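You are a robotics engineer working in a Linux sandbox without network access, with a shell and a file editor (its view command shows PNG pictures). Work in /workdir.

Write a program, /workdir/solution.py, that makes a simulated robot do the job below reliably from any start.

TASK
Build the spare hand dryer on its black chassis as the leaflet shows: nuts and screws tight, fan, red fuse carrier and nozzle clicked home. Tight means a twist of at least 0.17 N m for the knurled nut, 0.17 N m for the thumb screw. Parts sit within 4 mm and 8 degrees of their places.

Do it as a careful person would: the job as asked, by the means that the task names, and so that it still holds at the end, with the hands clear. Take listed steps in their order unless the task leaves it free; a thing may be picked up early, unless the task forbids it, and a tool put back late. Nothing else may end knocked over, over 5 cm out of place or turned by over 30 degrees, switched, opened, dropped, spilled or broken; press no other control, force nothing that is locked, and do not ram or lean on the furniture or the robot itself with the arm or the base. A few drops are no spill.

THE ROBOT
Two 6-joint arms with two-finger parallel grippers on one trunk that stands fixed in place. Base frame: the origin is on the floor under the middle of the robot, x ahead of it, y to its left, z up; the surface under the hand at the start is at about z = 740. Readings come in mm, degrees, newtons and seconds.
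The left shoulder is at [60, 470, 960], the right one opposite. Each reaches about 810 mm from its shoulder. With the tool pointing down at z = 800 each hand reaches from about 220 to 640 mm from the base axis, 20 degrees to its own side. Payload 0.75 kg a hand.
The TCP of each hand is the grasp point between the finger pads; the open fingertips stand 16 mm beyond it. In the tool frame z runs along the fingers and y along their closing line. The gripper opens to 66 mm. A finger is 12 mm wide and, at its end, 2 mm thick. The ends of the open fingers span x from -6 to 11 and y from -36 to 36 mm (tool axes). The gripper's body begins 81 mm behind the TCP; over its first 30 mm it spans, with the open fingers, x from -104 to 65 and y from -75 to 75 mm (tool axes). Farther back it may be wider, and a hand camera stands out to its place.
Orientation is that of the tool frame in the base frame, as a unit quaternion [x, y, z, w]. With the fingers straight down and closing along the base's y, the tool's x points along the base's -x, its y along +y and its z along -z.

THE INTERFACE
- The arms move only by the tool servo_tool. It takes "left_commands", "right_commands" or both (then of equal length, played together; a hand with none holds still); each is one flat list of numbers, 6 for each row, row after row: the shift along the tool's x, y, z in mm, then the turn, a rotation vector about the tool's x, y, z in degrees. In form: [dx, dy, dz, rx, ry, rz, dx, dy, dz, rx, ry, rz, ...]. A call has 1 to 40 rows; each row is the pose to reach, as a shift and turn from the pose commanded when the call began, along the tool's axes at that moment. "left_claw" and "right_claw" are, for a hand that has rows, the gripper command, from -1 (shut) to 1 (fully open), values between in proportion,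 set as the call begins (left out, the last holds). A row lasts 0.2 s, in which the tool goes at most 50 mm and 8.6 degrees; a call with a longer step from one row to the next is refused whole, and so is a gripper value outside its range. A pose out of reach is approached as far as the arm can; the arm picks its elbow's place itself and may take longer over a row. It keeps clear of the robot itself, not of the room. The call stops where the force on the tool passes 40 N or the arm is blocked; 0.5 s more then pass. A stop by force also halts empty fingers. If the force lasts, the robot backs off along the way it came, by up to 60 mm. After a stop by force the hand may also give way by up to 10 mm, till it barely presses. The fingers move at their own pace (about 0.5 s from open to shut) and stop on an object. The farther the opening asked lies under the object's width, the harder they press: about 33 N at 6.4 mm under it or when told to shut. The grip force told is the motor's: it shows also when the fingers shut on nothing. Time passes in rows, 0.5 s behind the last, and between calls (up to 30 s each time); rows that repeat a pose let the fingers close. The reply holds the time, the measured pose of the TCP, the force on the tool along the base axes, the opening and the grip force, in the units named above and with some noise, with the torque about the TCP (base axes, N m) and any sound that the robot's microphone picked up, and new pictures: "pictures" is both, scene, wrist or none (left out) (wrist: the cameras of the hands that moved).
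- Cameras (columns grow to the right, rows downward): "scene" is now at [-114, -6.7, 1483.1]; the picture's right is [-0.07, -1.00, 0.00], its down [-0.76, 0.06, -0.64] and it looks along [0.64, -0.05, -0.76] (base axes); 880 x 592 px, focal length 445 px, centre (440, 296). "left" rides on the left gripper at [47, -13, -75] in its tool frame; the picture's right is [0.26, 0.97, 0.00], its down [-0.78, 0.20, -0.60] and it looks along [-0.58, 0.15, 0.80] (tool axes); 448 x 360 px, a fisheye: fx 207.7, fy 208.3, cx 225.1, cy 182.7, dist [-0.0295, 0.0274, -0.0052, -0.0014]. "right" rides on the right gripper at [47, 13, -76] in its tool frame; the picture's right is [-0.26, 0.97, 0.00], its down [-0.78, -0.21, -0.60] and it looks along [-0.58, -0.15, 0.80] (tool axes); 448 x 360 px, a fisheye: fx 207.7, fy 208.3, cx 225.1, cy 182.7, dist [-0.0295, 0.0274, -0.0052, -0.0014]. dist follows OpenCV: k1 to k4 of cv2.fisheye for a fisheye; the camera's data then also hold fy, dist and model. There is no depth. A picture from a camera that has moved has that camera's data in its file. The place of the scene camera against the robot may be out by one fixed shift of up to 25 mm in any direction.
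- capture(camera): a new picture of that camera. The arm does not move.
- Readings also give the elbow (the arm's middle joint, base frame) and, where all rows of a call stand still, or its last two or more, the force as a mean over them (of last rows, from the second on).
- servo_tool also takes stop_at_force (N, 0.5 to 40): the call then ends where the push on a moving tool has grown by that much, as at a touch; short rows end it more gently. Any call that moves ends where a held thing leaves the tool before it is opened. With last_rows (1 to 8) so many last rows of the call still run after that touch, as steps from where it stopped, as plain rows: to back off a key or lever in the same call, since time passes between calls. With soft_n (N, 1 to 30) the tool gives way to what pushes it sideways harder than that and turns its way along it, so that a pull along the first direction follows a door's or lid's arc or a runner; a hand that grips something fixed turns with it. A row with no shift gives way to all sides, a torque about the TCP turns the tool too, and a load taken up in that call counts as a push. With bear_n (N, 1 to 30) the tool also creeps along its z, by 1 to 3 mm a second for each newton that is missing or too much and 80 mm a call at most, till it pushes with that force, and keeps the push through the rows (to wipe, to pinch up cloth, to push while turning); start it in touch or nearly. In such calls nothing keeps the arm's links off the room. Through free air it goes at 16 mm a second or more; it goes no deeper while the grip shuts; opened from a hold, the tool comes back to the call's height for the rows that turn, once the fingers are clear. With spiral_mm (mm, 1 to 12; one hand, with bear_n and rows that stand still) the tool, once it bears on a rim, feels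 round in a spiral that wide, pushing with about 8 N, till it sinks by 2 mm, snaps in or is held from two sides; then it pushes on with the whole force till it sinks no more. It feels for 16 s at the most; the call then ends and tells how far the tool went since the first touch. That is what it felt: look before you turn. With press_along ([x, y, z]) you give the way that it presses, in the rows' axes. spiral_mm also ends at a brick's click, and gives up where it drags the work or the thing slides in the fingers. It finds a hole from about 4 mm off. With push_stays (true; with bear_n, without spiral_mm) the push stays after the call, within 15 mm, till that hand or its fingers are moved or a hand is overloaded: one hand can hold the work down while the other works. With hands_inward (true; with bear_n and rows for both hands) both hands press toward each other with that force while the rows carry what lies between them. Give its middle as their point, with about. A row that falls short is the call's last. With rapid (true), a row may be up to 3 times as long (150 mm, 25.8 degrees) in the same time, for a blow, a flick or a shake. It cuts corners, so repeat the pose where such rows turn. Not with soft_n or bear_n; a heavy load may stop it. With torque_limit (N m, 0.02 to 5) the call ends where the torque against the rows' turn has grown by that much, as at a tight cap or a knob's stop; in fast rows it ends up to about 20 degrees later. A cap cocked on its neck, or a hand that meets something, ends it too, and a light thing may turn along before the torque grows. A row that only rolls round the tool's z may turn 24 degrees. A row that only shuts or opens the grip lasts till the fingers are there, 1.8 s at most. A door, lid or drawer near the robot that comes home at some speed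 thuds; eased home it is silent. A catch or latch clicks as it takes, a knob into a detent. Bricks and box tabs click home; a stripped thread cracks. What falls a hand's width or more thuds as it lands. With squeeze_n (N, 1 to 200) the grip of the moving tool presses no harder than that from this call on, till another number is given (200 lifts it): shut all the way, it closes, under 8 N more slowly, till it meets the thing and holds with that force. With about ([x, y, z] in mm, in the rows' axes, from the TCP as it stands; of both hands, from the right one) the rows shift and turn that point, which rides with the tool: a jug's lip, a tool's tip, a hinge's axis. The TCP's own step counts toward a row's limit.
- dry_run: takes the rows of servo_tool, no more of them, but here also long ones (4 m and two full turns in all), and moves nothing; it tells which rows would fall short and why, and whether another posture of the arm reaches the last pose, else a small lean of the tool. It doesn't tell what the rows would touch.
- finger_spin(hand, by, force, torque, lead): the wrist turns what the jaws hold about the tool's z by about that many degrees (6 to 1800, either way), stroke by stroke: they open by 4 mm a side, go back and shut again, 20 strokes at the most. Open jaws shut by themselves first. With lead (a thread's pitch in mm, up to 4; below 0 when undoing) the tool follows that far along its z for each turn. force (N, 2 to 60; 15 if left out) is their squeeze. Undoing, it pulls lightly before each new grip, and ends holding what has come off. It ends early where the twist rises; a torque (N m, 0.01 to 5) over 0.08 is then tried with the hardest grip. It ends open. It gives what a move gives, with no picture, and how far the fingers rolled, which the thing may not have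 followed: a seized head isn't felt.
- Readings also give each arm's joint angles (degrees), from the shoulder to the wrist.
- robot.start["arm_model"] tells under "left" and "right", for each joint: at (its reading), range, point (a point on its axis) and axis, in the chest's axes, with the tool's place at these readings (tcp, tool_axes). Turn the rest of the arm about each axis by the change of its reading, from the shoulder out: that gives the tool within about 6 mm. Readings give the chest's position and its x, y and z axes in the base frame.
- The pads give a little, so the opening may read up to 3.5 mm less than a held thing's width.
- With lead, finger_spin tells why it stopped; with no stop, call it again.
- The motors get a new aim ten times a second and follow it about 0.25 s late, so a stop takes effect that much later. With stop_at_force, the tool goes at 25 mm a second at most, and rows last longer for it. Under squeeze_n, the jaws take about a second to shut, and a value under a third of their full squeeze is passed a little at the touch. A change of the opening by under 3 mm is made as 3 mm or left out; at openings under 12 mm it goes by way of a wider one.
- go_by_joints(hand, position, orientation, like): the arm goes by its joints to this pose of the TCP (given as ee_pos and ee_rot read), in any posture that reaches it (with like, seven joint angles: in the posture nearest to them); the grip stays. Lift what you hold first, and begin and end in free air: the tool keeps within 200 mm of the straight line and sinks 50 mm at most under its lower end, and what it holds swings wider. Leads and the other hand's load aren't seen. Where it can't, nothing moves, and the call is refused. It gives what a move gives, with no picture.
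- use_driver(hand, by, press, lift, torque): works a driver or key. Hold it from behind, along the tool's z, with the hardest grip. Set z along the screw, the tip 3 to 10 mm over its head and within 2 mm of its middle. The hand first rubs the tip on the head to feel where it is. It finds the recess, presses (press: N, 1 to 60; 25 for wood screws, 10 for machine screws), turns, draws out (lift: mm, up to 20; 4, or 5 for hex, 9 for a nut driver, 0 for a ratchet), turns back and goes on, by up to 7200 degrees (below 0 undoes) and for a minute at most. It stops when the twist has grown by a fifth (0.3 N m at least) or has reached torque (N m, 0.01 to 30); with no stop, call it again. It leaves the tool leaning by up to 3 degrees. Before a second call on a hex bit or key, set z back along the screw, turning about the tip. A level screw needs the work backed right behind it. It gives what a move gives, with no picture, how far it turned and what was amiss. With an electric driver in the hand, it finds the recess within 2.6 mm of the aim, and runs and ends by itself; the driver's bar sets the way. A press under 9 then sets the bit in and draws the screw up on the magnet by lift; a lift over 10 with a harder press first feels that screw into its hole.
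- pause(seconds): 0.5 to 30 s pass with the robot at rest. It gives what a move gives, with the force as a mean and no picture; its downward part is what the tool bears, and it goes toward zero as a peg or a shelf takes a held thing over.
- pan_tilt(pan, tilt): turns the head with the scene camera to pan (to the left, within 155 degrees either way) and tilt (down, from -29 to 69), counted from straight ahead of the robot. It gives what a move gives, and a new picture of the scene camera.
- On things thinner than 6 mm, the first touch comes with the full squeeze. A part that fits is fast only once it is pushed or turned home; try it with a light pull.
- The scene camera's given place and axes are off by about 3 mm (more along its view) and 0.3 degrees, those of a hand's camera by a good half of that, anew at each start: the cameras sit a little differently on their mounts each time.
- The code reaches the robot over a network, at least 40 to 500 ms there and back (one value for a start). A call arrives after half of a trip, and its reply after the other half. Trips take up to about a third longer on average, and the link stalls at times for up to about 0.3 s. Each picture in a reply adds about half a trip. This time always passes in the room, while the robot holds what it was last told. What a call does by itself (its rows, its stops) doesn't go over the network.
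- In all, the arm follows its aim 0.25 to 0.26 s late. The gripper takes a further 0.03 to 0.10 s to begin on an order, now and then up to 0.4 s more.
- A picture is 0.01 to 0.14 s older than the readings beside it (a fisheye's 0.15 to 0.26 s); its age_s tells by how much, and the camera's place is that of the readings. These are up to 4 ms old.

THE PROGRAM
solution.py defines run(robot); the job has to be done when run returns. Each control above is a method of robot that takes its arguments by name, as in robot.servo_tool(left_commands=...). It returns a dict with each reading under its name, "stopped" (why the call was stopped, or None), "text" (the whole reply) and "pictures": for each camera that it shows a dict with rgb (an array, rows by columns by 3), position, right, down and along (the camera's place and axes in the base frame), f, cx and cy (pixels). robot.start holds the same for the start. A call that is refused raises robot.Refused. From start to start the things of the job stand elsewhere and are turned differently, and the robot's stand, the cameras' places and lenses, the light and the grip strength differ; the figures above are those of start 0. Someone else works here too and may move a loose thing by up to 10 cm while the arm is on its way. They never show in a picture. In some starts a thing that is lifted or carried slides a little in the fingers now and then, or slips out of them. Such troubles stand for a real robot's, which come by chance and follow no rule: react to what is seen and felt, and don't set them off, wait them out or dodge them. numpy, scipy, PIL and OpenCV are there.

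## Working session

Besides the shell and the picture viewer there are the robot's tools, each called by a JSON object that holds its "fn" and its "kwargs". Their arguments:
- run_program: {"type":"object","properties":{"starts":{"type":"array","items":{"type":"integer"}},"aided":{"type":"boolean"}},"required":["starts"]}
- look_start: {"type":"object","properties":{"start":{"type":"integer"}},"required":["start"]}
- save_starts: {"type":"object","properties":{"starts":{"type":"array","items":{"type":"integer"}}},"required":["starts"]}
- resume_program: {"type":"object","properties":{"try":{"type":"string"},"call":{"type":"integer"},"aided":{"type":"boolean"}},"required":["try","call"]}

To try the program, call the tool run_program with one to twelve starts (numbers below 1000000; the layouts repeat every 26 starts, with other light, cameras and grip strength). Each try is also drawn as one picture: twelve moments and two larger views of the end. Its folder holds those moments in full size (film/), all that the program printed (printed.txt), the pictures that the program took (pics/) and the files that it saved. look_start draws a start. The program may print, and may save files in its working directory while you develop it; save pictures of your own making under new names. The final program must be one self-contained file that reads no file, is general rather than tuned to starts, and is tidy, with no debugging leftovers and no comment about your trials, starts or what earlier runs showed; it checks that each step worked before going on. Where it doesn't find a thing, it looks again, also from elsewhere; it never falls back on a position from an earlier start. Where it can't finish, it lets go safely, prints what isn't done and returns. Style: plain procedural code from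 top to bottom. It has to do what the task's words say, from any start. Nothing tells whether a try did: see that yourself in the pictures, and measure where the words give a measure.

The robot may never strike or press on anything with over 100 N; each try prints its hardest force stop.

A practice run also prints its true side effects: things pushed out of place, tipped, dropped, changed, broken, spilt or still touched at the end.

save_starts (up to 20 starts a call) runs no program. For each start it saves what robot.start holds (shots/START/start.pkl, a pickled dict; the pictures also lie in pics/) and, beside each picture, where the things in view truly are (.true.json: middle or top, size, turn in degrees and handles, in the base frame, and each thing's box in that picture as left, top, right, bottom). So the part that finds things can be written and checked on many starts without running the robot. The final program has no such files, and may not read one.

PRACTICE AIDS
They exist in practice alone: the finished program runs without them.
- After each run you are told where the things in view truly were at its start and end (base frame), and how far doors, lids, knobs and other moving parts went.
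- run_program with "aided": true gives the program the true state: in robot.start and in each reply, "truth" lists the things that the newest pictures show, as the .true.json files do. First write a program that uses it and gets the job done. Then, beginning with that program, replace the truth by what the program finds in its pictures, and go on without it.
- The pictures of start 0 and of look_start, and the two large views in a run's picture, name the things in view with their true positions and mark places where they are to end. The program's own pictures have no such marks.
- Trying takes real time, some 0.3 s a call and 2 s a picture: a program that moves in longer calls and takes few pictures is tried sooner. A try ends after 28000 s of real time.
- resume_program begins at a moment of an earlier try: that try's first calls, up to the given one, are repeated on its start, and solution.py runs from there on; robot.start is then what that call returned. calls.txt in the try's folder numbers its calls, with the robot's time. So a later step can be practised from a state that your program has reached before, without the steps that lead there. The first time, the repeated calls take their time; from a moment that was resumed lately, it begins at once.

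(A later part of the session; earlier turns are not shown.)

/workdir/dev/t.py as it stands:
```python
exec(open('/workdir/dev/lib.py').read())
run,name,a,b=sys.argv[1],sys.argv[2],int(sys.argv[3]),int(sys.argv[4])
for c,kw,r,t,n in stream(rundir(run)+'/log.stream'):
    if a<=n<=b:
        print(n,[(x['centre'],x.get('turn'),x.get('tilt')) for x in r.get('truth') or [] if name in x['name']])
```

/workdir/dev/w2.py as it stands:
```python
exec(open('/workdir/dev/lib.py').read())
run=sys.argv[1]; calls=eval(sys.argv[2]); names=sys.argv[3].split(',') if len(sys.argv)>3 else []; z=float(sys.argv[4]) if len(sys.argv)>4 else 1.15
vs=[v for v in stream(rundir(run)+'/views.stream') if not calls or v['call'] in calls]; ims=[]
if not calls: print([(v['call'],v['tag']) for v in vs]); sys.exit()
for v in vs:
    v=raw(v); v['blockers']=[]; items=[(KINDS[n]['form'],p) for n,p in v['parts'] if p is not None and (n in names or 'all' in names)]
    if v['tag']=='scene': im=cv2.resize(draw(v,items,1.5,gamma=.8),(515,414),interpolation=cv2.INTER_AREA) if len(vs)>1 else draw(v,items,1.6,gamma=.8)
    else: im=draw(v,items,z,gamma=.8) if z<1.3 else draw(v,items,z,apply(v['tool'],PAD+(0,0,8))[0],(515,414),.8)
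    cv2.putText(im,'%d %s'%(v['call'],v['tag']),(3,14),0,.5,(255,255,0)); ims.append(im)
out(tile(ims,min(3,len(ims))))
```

View /workdir/pics/m.png

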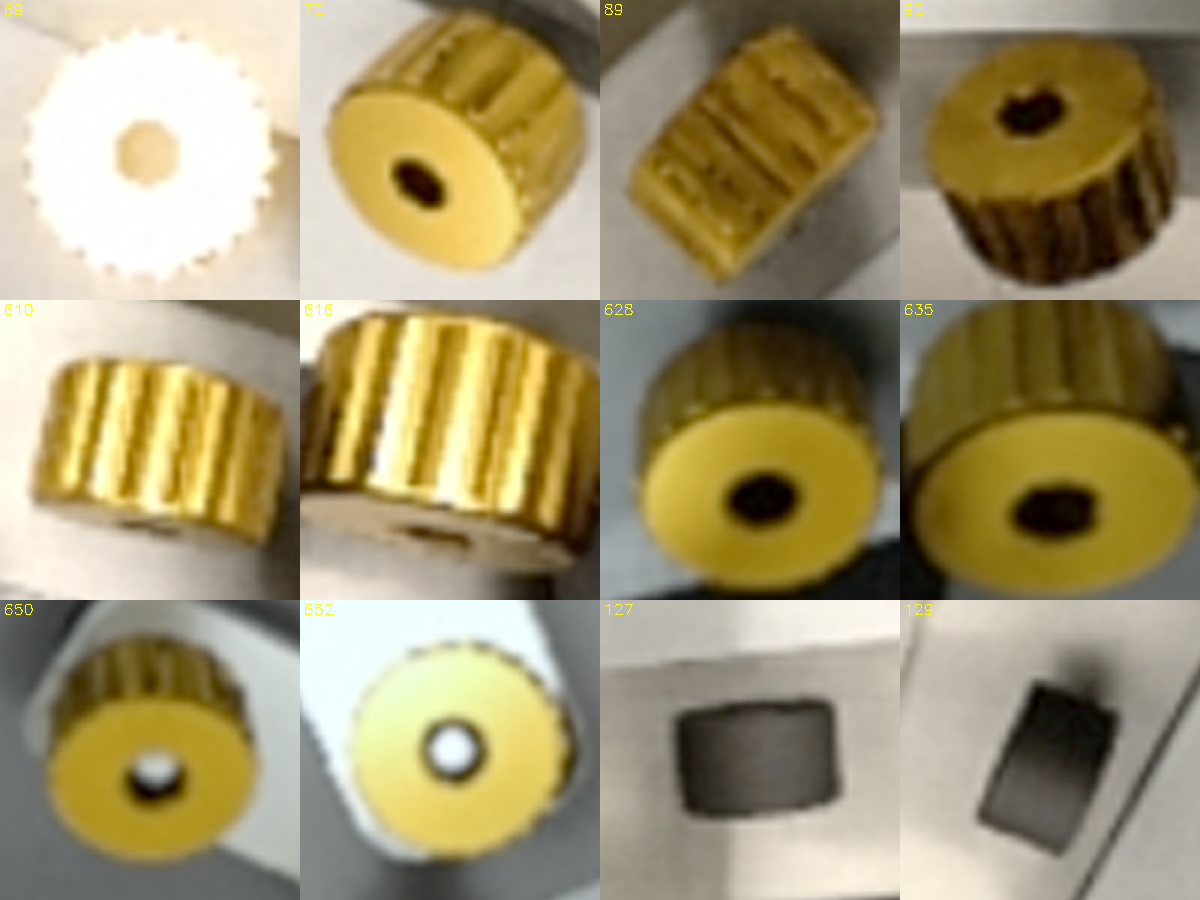

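```bash
cd /workdir; awk '$1>=1185 && $1<=1200' runs/046_start221/debug.txt | cut -c1-130; python3 dev/w2.py 046_start221 "[1114,1153,1170,1187,1192,1197]" "thumb screw,cover" 1.15; python3 dev/t.py 046_start221 screw 1186 1187;  python3 dev/t.py 046_start221 cover 1186 1187
```

```text
1185    leg 14 0.24 -0.01 [ 1.6 -1.7]
1187    sight cover [ 2.11  2.5   1.1   0.2  -0.19 -0.24] 0.89 291
1187    proud [ 0.68 -1.15  1.32] [-0.32  0.09 -0.49] 0.2
1187 Trouble: the thumb screw does not show on its thread.
1189    turning right 13 45.0
1192    sight cover [10.09 -2.17  0.64  0.06 -0.48 -0.05] 0.83 323
1192    proud [ 0.68 -1.15  1.32] [ 0.33 -0.18  0.38] 0.04
1192 Trouble: the thumb screw does not show on its thread.
1194    turning right 12 45.0
1197    sight cover [ 0.33  0.6   0.17  0.02 -0.02  0.83] 0.87 320
1197    proud [ 0.7  -1.14  1.32] [-0.31 -0.05 -2.42] 0.19
1197 Trouble: the thumb screw does not show on its thread.
1199    turning right 12 45.0
1186 [([346.0, -13.0, 760.0], None, 0), ([609.0, -17.0, 849.0], None, 0)]
1187 [([346.0, -13.0, 760.0], None, 0), ([609.0, -17.0, 849.0], None, 0)]
1186 [([515.0, -77.0, 806.0], None, 0)]
1187 [([515.0, -77.0, 806.0], None, 0)]
```

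View /workdir/pics/m.png

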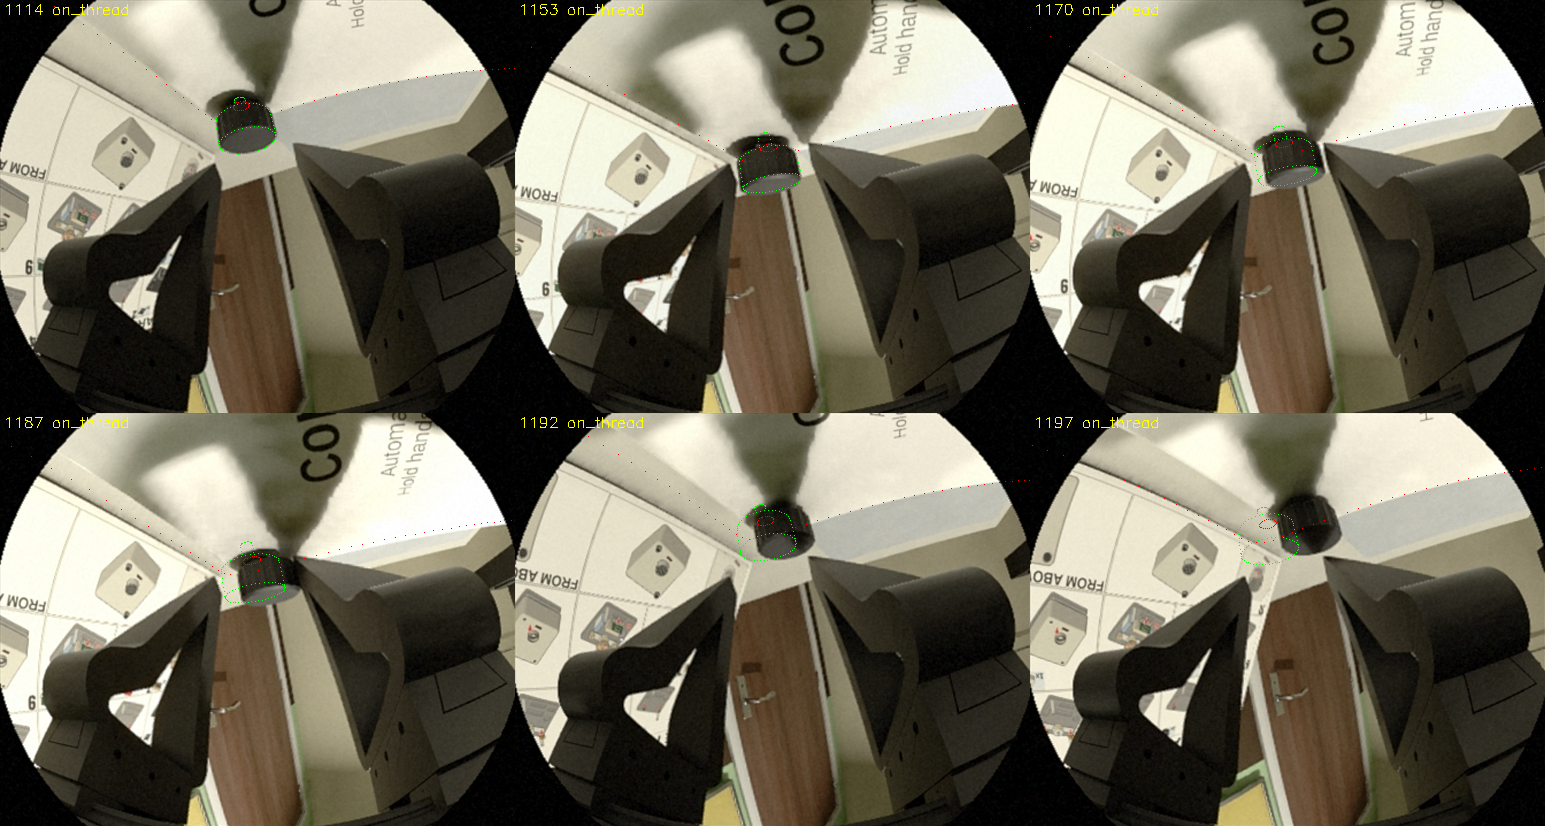

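```bash
cd /workdir; ls; wc -l src/*.py; cat src/87_fastening.py
```

```text
ck
dev
pics
runs
shots
solution.py
src
src_042
start0
   79 src/10_geometry.py
  106 src/20_shapes.py
   87 src/30_models.py
  218 src/40_vision.py
  201 src/50_arms.py
   69 src/55_kinds.py
  126 src/60_room.py
  176 src/70_looking.py
  211 src/75_finding.py
  110 src/80_planning.py
  208 src/85_handling.py
  124 src/86_room.py
  175 src/87_fastening.py
  137 src/90_steps.py
 2027 total


# ---------------------------------------------------------------- clicking parts home

STIFFNESS = np.array([48, 275, 240, 30, 180, 15])   # of the joints, N m a radian
TIP_CORNERS = np.array([(-1.0, 0, 15), (8.9, 0, 15)])


def best_pressing(point):
    """The arm and the tool pose that set a corner of the shut fingertips on a point, and that corner."""
    maps, best = (relief(3), relief(9)), (NEVER, None, None, None)
    tools = products(ROUND, turn('y', np.arange(135, 226, 5)))
    corners = TIP_CORNERS[apply(tools, TIP_CORNERS)[..., 2].argmin(1)]
    tools = shift(*point) @ tools @ shift(*-corners.T)
    for arm in ARMS.values():
        costs = tool_costs(arm, shift(z=6) @ tools, 0, maps) + 0.5 * abs(solve(arm, tools)[:, 3])
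        if costs.min() < best[0]:
            best = costs.min(), arm, tools[costs.argmin()], corners[costs.argmin()]
    if best[1] is None:
        raise Trouble('no hand can press there')
    return best[1:]


def lean_for(arm, point):
    """How far each joint's command must lead for a point of the tool to press straight down with a newton."""
    heights = apply(tool_pose(arm, joints(arm) + np.r_[np.zeros((1, 6)), 0.01 * np.eye(6)]), point)[:, 0, 2]
    return np.degrees(np.degrees(heights[0] - heights[1:]) / 10 / STIFFNESS)


def click(part, step):
    """Presses on the middle of a part, ever harder, till it clicks, and then once more."""
    arm, tool, corner = best_pressing(apply(part['pose'], (0, 0, step['top']))[0])
    use(arm)
    travel(arm, solve(arm, shift(z=22) @ tool), opening=40)
    seen, quality = seen_again(snap(arm), part, part['pose'])
    if quality < 0.3:
        raise Trouble('the %s is not where it was' % step['name'])
    tool = shift(*gap(part['pose'], seen)[:2]) @ tool
    stay(arm, opening=0)
    settle(arm, shift(z=6) @ tool, 1.5)
    move(arm, shift(z=-3) @ tool, 4, free=False)
    command, lean = arm['command'], lean_for(arm, corner)
    for force in range(5, 40, 5):
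        clicked = STATE['clicked']
        send(arm, command + np.linspace(force - 4, force, 4)[:, None] * lean)
        miss = gap(tool @ shift(*corner), tool_pose(arm) @ shift(*corner))
        print('   press', force, miss[:3], reading(arm, 'wrist_force'))
        if clicked or norm(miss[:2]) > 6 or miss[2] < -step['rest'] - 5:
            break
    send(arm, np.linspace(arm['command'], command, 7)[1:])
    move(arm, shift(z=25) @ tool_pose(arm), 10)
    if not STATE['clicked']:
        raise Trouble('the %s has not clicked' % step['name'])
    part['pose'] = seat_of(step)


# ---------------------------------------------------------------- tightening nuts and screws

STEP = 5
SPINS = turn('z', -np.arange(0, 720, STEP))
SHORT_STROKE = 8
PITCH = 1.0
TIGHT = 0.17
FIRM = 0.08
NEARLY_DOWN = 3.0


def best_stroke(part, step):
    """The best clockwise sweep round an upright part: the arm, its first grip in the part's frame, and the spins."""
    maps, best = (relief(3, part), relief(7, part)), (-NEVER / 2, None, None, SPINS[:0])
    height, width = apply(part['kind']['grips'][0], PAD)[0, 2], part['kind']['widths'][0]
    for arm in ARMS.values():
        for pitch in range(-50, 51, 5):
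            grips = SPINS @ shift(z=height) @ turn('y', 180 + pitch) @ shift(*-PAD)
            tools = shift(*seat_of(step)[:3, 3]) @ grips
            costs = tool_costs(arm, tools, width + 10, maps)
            costs[1:] += NEVER * (abs(np.diff(solve(arm, tools), axis=0)).max(1) > 3 * STEP)
            for count in range(5, 38):
                worth = 80 * np.log(count) - np.lib.stride_tricks.sliding_window_view(costs, count).max(1)
                if worth.max() > best[0]:
                    best = worth.max(), arm, grips[worth.argmax()], SPINS[:count]
    return best[1:]


def sweep(arm, tools, **options):
    """Goes through the tool poses. Returns the anticlockwise torque on the hand about the upright through
    its pads, the joints' friction included."""
    glide(arm, [(solve(arm, tools), 20)], **options)
    return (reading(arm, 'ft_torque') - np.cross(tool_pose(arm)[:3, :3] @ PAD / 1000, reading(arm, 'wrist_force')))[2]


def stroke(arm, part, turning, proud):
    """Turns the part through the legs of a stroke and comes back. The fingers take a fresh grip after a leg in which
    the twist was firm or the pads wandered, and the pivot is moved to where they wander least."""
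    width, gripped_at = part['kind']['widths'][0], None
    for leg, idle in zip(turning['legs'], turning['idle']):
        if gripped_at is None:
            gripped_at = leg[0] - 1
            tools = part['pose'] @ shift(*turning['pivot']) @ SPINS @ shift(*-turning['pivot']) @ turning['grip']
            settle(arm, tools[gripped_at], 1.8)
        pressed = shift(z=-1 if proud > NEARLY_DOWN else 0) @ tools[leg]
        felt = sweep(arm, pressed, free=False, wait=2 * (gripped_at == leg[0] - 1), opening=0)
        if not has_hold(arm, width):
            raise Trouble('the fingers missed the %s' % part['kind']['name'])
        turning['twists'].append(felt - np.percentile(idle[-12:], 70) if proud < NEARLY_DOWN else 0)
        wander = gap(tools[leg[-1]] @ shift(*PAD), tool_pose(arm) @ shift(*PAD))[:3] * (1, 1, 0)
        print('   leg', leg[-1], round(felt, 2), round(turning['twists'][-1], 2), wander[:2].round(1))
        if turning['twists'][-1] < FIRM:
            idle.append(felt)
        if turning['twists'][-1] >= FIRM or norm(wander) > 3.5:
            stay(arm, opening=width + 10)
        if opening_of(arm) > width + 4 or leg is turning['legs'][-1]:
            chord = (EYE - SPINS[leg[-1] - gripped_at])[:3, :3]
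            turning['pivot'] = np.clip(turning['pivot'] + 0.6 * wander @ chord / (chord[0] @ chord[0] + 0.3), -6, 6)
            gripped_at = None
    sweep(arm, tools[leg[-1]::-1], wait=2, opening=width + 10)


def is_tight(twists):
    """Whether enough of the last grips have met a firm twist; it takes more of them if none read as tight,
    for the twist eases before it can be read."""
    firm = [felt for felt in twists[-20:] if felt >= FIRM]
    return len(firm) >= (7 if max(firm, default=0) >= TIGHT else 13)


def on_thread(arm, part, step):
    """Looks from where the hand is at a nut or screw on its thread, and mends its pose."""
    view, base = snap(arm), named(step['base'])[0]
    seen_base = sight(view, base)
    expected = seen_base @ inv(base['pose']) @ part['pose']
    seen, _, matched, length = fit(part['kind']['form'], expected, [view], [0.7, 0.7, 2, 0.3, 0.3, 1])
    print('   proud', gap(seat_of(step), part['pose'])[:3], gap(expected, seen)[:3], round(matched / length, 2))
    if matched < 0.2 * length:
        raise Trouble('the %s does not show on its thread' % step['name'])
    part['pose'] = shift(*(part['pose'][:3, 3] + 0.5 * gap(expected, seen)[:3]))


def tighten(part, step):
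    """Turns a nut or screw down, stroke by stroke, and on with the hardest grip till it is tight. Its twist is what
    the hand feels beyond the joints' friction, which is first felt with open fingers."""
    if len(best_stroke(part, step)[2]) < SHORT_STROKE:
        make_room(part, seat_of(step), lambda: len(best_stroke(part, step)[2]) < SHORT_STROKE)
    arm, grip, spins = best_stroke(part, step)
    if arm is None:
        raise Trouble('no hand can turn the %s' % step['name'])
    print('   turning', arm['name'], len(spins), angle_between(grip[:3, 2], (0, 0, -1)).round())
    legs = np.array_split(np.arange(1, len(spins)), (len(spins) + 7) // 9)
    turning = dict(grip=grip, legs=legs, idle=[[] for _ in legs], twists=[], pivot=np.zeros(3))
    part['pose'] = shift(*part['pose'][:3, 3])
    use(arm)
    travel(arm, solve(arm, shift(z=20) @ part['pose'] @ grip), opening=part['kind']['widths'][0] + 10)
    on_thread(arm, part, step)
    tools = part['pose'] @ spins @ grip
    settle(arm, tools[0], 1.8)
    for _ in range(2):
        for leg, idle in zip(legs, turning['idle']):
            idle.append(sweep(arm, tools[leg]))
        sweep(arm, tools[::-1])
    sinking, look_at = STEP * (len(spins) - 1) / 360 * PITCH, 0
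    for turned in np.arange(0, 12, sinking):
        if turned >= look_at:
            on_thread(arm, part, step)
            look_at = turned + 0.35
        proud = gap(seat_of(step), part['pose'])[2]
        if turned < 1:
            to_go = proud + turned
        if is_tight(turning['twists']) or turned - (to_go - proud) > 2:
            break
        stroke(arm, part, turning, proud)
        part['pose'] = shift(z=-sinking) @ part['pose']
    move(arm, shift(z=25) @ tool_pose(arm), 10)
    print('   twists', np.round(turning['twists'][-20:], 2), round(proud, 1), round(turned, 1))
    if proud > NEARLY_DOWN:
        part['home'] = proud < step['rest'] - 1
        raise Trouble('the %s does not go down its thread' % step['name'])
```

```bash
cd /workdir; cat src/90_steps.py; cat src/85_handling.py
```

```text
# ---------------------------------------------------------------- the leaflet's steps

def make_step(name, base, seat, mouth, rest=0.0, fasten=None, top=None):
    """The seat is the part's pose in its base's frame. Coming down, the part meets the mouth of the seat so far
    above that, and stays at rest till it is fastened. A click takes a press on its top."""
    return dict(name=name, base=base, seat=seat, mouth=mouth, rest=rest, fasten=fasten, top=top)


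STEPS = [*[make_step('motor mount', 'chassis', shift(*stud, 16), 26) for stud in STUDS],
         make_step('motor', 'chassis', shift(46, 0, 28) @ turn('z', 90), 14),
         *[make_step('knurled nut', 'chassis', shift(*stud, 31.2), 10.3, 6.3, tighten) for stud in STUDS],
         make_step('fan wheel', 'chassis', shift(46, 0, 64), 13.5, 1.5, click, 15.7),
         make_step('air filter', 'chassis', shift(-28.2, -66, 4), 12),
         make_step('heater cassette', 'chassis', shift(-32.2, 0, 4) @ turn('z', 90), 12),
         make_step('fuse carrier', 'chassis', shift(-68.2, 60, 5) @ turn('z', 90), 11, 7, click, 27.8),
         make_step('capacitor', 'chassis', shift(-14.2, 62, 4), 12),
         make_step('sensor board', 'chassis', shift(-76.2, 0, 4) @ turn('z', 90), 12),
         make_step('cover', 'chassis', shift(z=3), 13),
         *[make_step('thumb screw', 'cover', shift(*post, 82.7), 9, 5.6, tighten) for post in POSTS],
         make_step('nozzle', 'cover', shift(-36, 0, 92) @ turn('z', 90), 15, 5.5, click, 26)]
ATTEMPTS = 8
# Where to land a part, from the seat's middle: there first, then in widening rings.
LANDINGS = [[(0, 0)] * 4] + [radius * ROUND[first::4, :2, 0] for radius, first in [(0.8, 0), (0.8, 2), (1.7, 1), (2.5, 3)]]


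def seat_of(step):
    return named(step['base'])[0]['pose'] @ step['seat']


def fetch(part, step):
    """Takes the part in a grip that suits its seat, over stages if need be. Returns the arm and
    the look-alike of the seat to bring it to."""
    for _ in range(6):
        cost, arm, grip, start, end, is_seat = plan(part, seat_of(step))
        if cost < NEVER:
            print('  plan', round(cost), arm['name'], is_seat, angle_between((end @ part['kind']['grips'][grip])[:3, 2], (0, 0, -1)).round())
            pick(arm, part, grip, start)
            if is_seat:
                return arm, inv(seat_of(step)) @ end
            set_down(arm, end)
        elif not make_room(part, seat_of(step), lambda: plan(part, seat_of(step))[0] >= NEVER):
            break
    raise Trouble('no hand can bring the %s to its place' % step['name'])


def insert(part, step):
    """Brings a part to its seat and leaves it there."""
    arm, alike = fetch(part, step)
    base, STATE['clicked'] = named(step['base'])[0], False
    for offsets in LANDINGS:
        view = carry_over(arm, seat_of(step) @ alike, step['mouth'] + 10)
        goal = (base['pose'] if step['name'] == 'cover' else sight(view, base)) @ step['seat'] @ alike
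        settle(arm, shift(z=step['mouth'] + 8) @ goal @ inv(arm['hold']), 2.0)
        if land(arm, goal, step['mouth'], offsets):
            arm['taken'] = None
            if not part['home']:
                lower(arm, shift(z=step['rest']) @ goal)
            let_go(arm)
            return
    raise Trouble('the %s does not go into its place' % step['name'])


def check_seat(part, step):
    """Looks from several sides how the part lies, and whether that is in its seat or resting over it."""
    kind, base, pose, views = part['kind'], named(step['base'])[0], part['pose'], []
    for count in range(4):
        view = look(middle_of(kind, seat_of(step)), 125 + 1.3 * kind['radius'], views, 0.15, 12 + kind['radius'] / 8, part)
        if step['name'] != 'cover':
            seen = sight(view, base)
            view['pose'] = base['pose'] @ inv(seen) @ view['pose']
        views.append(dict(view, blockers=blockers(part)))
        if count:
            seeds = products(shift(z=np.linspace(0, step['mouth'], 5)), seat_of(step), turn('z', [0, -8, 8]))
            pose, quality = best_fit(kind['form'], [pose, *seeds], views, [2, 2, 6, 4, 4, 6], None)
            proud = gap(seat_of(step), pose)[2]
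            off, angle = misfit(kind, pose, shift(z=np.clip(proud, 0, step['rest'])) @ seat_of(step))
            print('   seat', gap(seat_of(step), pose), round(quality, 2), round(off, 1), round(angle, 1))
            part['home'] = quality > 0.3 and off < 3 and angle < 5
            if part['home']:
                break
    if quality < SURE and not part['home']:
        raise Trouble('the %s does not show in its place' % step['name'])
    part['pose'] = pose


def persist(task, *arguments):
    """Does a task, and after any trouble tries again with the hands free and aside."""
    for attempt in range(ATTEMPTS):
        try:
            if attempt:
                free_hands()
                use(None)
            return task(*arguments)
        except Trouble as trouble:
            print('Trouble: %s.' % trouble)
    raise Trouble('it does not work')


def install(step):
    """Carries out a step from how things stand."""
    watch(step['part'])
    if step['part'] is None:
        step['part'] = min((part for part in named(step['name']) if not part['home']), key=lambda part: plan(part, seat_of(step))[0])
    part = step['part']
    for _ in range(3):
        if not part['home']:
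            insert(part, step)
        if not part['home']:
            check_seat(part, step)
    if not part['home']:
        raise Trouble('the %s does not sit in its place' % step['name'])
    if step['fasten']:
        step['fasten'](part, step)


def run(robot):
    steps = [dict(step, part=None) for step in STEPS]
    try:
        wake(robot)
        persist(find_chassis)
        for arm in ARMS.values():
            persist(calibrate, arm)
        persist(take_stock)
        while steps:
            persist(install, steps[0])
            print('Done: %s.' % steps.pop(0)['name'])
    except Trouble:
        print('Giving up. Not done: %s.' % ', '.join(step['name'] for step in steps))
    for _ in range(3):
        try:
            free_hands()
            use(None)
            return
        except Trouble as trouble:
            print('Trouble: %s.' % trouble)


# ---------------------------------------------------------------- seeing things again, close to the hand

def best_fit(form, seeds, views, spread, expected):
    """The best of the fits from several seeds, and how well it suits the views."""
    found = []
    for seed in seeds:
        pose, _, matched, length = fit(form, seed, views, spread, (6, 4, 3, 2, 2), expected)
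        score = suits(form, pose, views)[0][0] + matched - 0.4 * length
        found.append((score, score / (length + 60), pose))
    return max(found, key=lambda entry: entry[0])[:0:-1]


def seen_again(view, part, pose, reach=6):
    """Where a view shows a part that should be at about this pose, and how well. Only large things
    tell their height in a single view."""
    form, view = part['kind']['form'], dict(view, blockers=blockers(part))
    spread = np.diag(np.square([reach / 2, reach / 2, 0.15, 0.3, 0.3, reach / 2]))
    if part['kind']['radius'] > 100:
        spread += spread_seen(view, pose)
    turned = [nudge(pose, np.r_[0, 0, 0, 0, 0, angle]) for angle in np.arange(-(reach // 6), reach // 6 + 1) * 2]
    return best_fit(form, [pose] + slide(form, turned, [view], reach, reach / 8)[:1], [view], spread, pose)


def move_work(part, seen):
    """Slides the chassis, with all that is on it, so that this part of it is where it was seen."""
    motion = nudge(part['pose'], gap(part['pose'], seen) * (1, 1, 0, 0, 0, 1)) @ inv(part['pose'])
    for other in PARTS:
        if other['home']:
            other['pose'] = motion @ other['pose']


def sight(view, base):
    """Where the view shows this part of the work."""
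    for reach in (6, 20):
        seen, _ = seen_again(view, base, base['pose'], reach)
        matched, length = fit(base['kind']['form'], seen, [dict(view, blockers=blockers(base))], JITTER, [2])[2:]
        print('   sight', base['kind']['name'], gap(base['pose'], seen), round(matched / length, 2), round(length))
        if matched > 0.35 * length:
            move_work(base, seen)
            return seen
    raise Trouble('the %s does not show' % base['kind']['name'])


def feel_load(arm, view, looseness):
    """Mends the hold by where the view shows the part between the fingers; by much only if it has clearly slid."""
    form, tool = arm['held']['kind']['form'], view['tool']
    pads, pose = tool @ shift(*PAD), tool @ arm['hold']
    carry = lever(pads[:3, 3] - pose[:3, 3]) @ np.kron(np.eye(2), tool[:3, :3])
    firm, loose = [carry @ np.diag(np.square(spread)) @ carry.T
                   for spread in (looseness * np.array([1, 0.3, 0.5, 1, 3, 1.5]), [5, 0.4, 4, 2, 12, 5])]
    slips = products(shift(*grid([-5, 0, 5], [0], [-4, 0, 4]).T), turn('y', [-14, 0, 14]))
    slips = np.vstack([slips, turn('z', [-12, -6, 6, 12])])
    seen, quality = best_fit(form, [pose], [view], firm, pose)
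    slid, slid_quality = best_fit(form, pads @ slips @ inv(pads) @ pose, [view], loose, pose)
    print('   hold', untwist(inv(pads) @ seen @ inv(pose) @ pads), round(quality, 2), opening_of(arm), untwist(inv(pads) @ slid @ inv(pose) @ pads).round(1), round(slid_quality, 2))
    if slid_quality > max(1.25 * quality + 0.2, 0.3):
        seen = slid
    arm['hold'], arm['held']['pose'] = inv(tool) @ seen, seen


# ---------------------------------------------------------------- taking and putting down

def opening_of(arm):
    return float(reading(arm, 'opening'))


def load_pose(arm):
    return tool_pose(arm) @ arm['hold']


def has_hold(arm, width):
    return -6 < opening_of(arm) - width < 4


def check_grip(arm):
    if not has_hold(arm, arm['width']):
        raise Trouble('the %s is not in the fingers' % arm['held']['kind']['name'])


def way_out(tool, distance):
    """The shift upward, square to the closing line, by which the fingers leave or meet a part."""
    return shift(*distance * unit((0, 0, 1) - tool[2, 1] * tool[:3, 1]))


def pick(arm, part, grip, pose):
    """Takes the part, which should be at this pose, with this grip; another time, a different one is preferred."""
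    kind = part['kind']
    part['flaws'][grip] += 10
    grip, width = kind['grips'][grip], kind['widths'][grip]
    tool = pose @ grip
    above = max(28, apply(pose, kind['form']['corners'])[:, 2].max() - apply(tool, PAD)[0, 2] + 16)
    use(arm)
    travel(arm, solve(arm, way_out(tool, above) @ tool), opening=opening_for(width))
    seen, quality = seen_again(snap(arm), part, pose)
    print('   seen', gap(pose, seen), round(quality, 2))
    if quality < 0.3:
        raise Trouble('the %s is not where it was' % kind['name'])
    tool = seen @ grip
    settle(arm, way_out(tool, above - 8) @ tool, 2.0)
    move(arm, way_out(tool, 2) @ tool, 10)
    settle(arm, tool, 1.2)
    print('   at', gap(tool @ shift(*PAD), tool_pose(arm) @ shift(*PAD)))
    stay(arm, opening=0)
    hold = inv(tool_pose(arm)) @ seen
    arm.update(held=part, width=width, taken=tool, hold=shift(y=-apply(hold @ grip, PAD)[0, 1]) @ hold)
    check_grip(arm)
    move(arm, way_out(tool, 20) @ tool, 10)
    check_grip(arm)
    feel_load(arm, snap(arm), 1)


def let_go(arm):
    """Opens the fingers and takes them up off the part."""
    part, pose = arm['held'], load_pose(arm)
    move(arm, tool_pose(arm), free=False)
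    part['pose'], arm['held'] = pose, None
    stay(arm, opening=opening_for(arm['width']))
    move(arm, shift(z=25) @ tool_pose(arm), 10)


def free_hands():
    """After trouble: puts what a hand holds back where it took it, or lets go of it if it has reached its seat."""
    for arm in ARMS.values():
        part, is_open = arm['held'], reading(arm, 'grip_force') < 2
        if part is not None:
            is_held = has_hold(arm, arm['width'])
            if arm['taken'] is not None and opening_of(arm) > 1.5:
                if is_held or norm(gap(arm['taken'], tool_pose(arm))[:3]) > 35:
                    travel(arm, solve(arm, shift(z=12 if is_held else 20) @ arm['taken']))
                if is_held:
                    move(arm, shift(z=1) @ arm['taken'], 5, free=False)
            let_go(arm)
            if not is_held:
                part['pose'] = shift(*middle_of(part['kind'], part['pose'])[:2])
        elif opening_of(arm) > 1.5 and not is_open:
            stay(arm, opening=opening_of(arm) + 10)


def carry_over(arm, goal, height):
    """Carries the load to so far above a goal, and looks at it there."""
    tool = shift(z=height) @ goal @ inv(arm['hold'])
    if leeway(solve(arm, tool)) < -4.5:
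        raise Trouble('the arm does not reach with the %s held so' % arm['held']['kind']['name'])
    travel(arm, solve(arm, tool))
    check_grip(arm)
    view = snap(arm)
    feel_load(arm, view, 0.4)
    return view


def lower(arm, goal, overdrive=2.0):
    """Lowers the load to a goal on which it is to rest. Returns how far above it that ends."""
    for height in (3, -overdrive):
        if gap(goal, load_pose(arm))[2] > height + 2:
            move(arm, shift(z=height) @ goal @ inv(arm['hold']), 5, free=False)
    print('   lowered', gap(goal, load_pose(arm)), reading(arm, 'wrist_force'))
    return gap(goal, load_pose(arm))[2]


def set_down(arm, goal):
    carry_over(arm, goal, 12)
    settle(arm, shift(z=5) @ goal @ inv(arm['hold']), 2.0)
    lower(arm, goal, 1.5)
    part = arm['held']
    let_go(arm)
    part['pose'] = nudge(goal, gap(goal, part['pose']) * (1, 1, 0, 0, 0, 1))


def outward(arm, point):
    return unit((point + STATE['origin'][:3, 3] - arm['shoulder']) * (1, 1, 0))


def take_thread(arm):
    """Gives a screw a little turn, and tries by a light pull whether its thread has caught."""
    tool, axis = tool_pose(arm), load_pose(arm)[:3, 3]
    tools = products(shift(*axis), turn('z', [-6, -12, -18]), shift(*-axis), tool)
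    arm['taken'], taken = None, arm['taken']
    glide(arm, [(solve(arm, shift(z=-3) @ tools), 6)], free=False)
    low = load_pose(arm)[2, 3]
    move(arm, shift(z=4.5) @ tools[-1], 4, free=False)
    print('   thread', round(low - axis[2], 1), round(load_pose(arm)[2, 3] - low, 1), reading(arm, 'wrist_force')[2])
    if load_pose(arm)[2, 3] - low < 2 and reading(arm, 'wrist_force')[2] < -5:
        arm['held']['home'] = True
    else:
        arm['taken'] = taken
    return arm['held']['home']


def land(arm, goal, mouth, offsets):
    """Lands the load lightly on the mouth of its seat, so far above the goal, once for each offset
    from the middle, till it sinks in."""
    out = outward(arm, goal[:3, 3])
    aim = np.r_[-1.2 * out, 0, 0, 0]
    for x, y in offsets:
        tool = nudge(goal, aim + (x, y, 0, 0, 0, 0)) @ inv(arm['hold'])
        below = max(mouth + 2 - gap(goal, load_pose(arm))[2], 0)
        up = solve(arm, np.array([shift(z=below) @ tool_pose(arm), shift(z=mouth + 5) @ tool]))
        down = solve(arm, shift(z=np.linspace(mouth + 5, mouth - 6, 4)) @ tool)
        glide(arm, [(up, 6), (down, 4)], free=False)
        check_grip(arm)
        miss = gap(goal, load_pose(arm))
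        print('   land', miss - (0, 0, mouth, 0, 0, 0), reading(arm, 'wrist_force')[2])
        if miss[2] < mouth - 2 and (arm['held']['kind']['form'] is not SCREW or take_thread(arm)):
            return True
        aim += 0.4 * (np.r_[0.7 * out + (x, y, 0), 0, 0, 0] - miss) * (1, 1, 0, 0, 0, 1)
    return False
```

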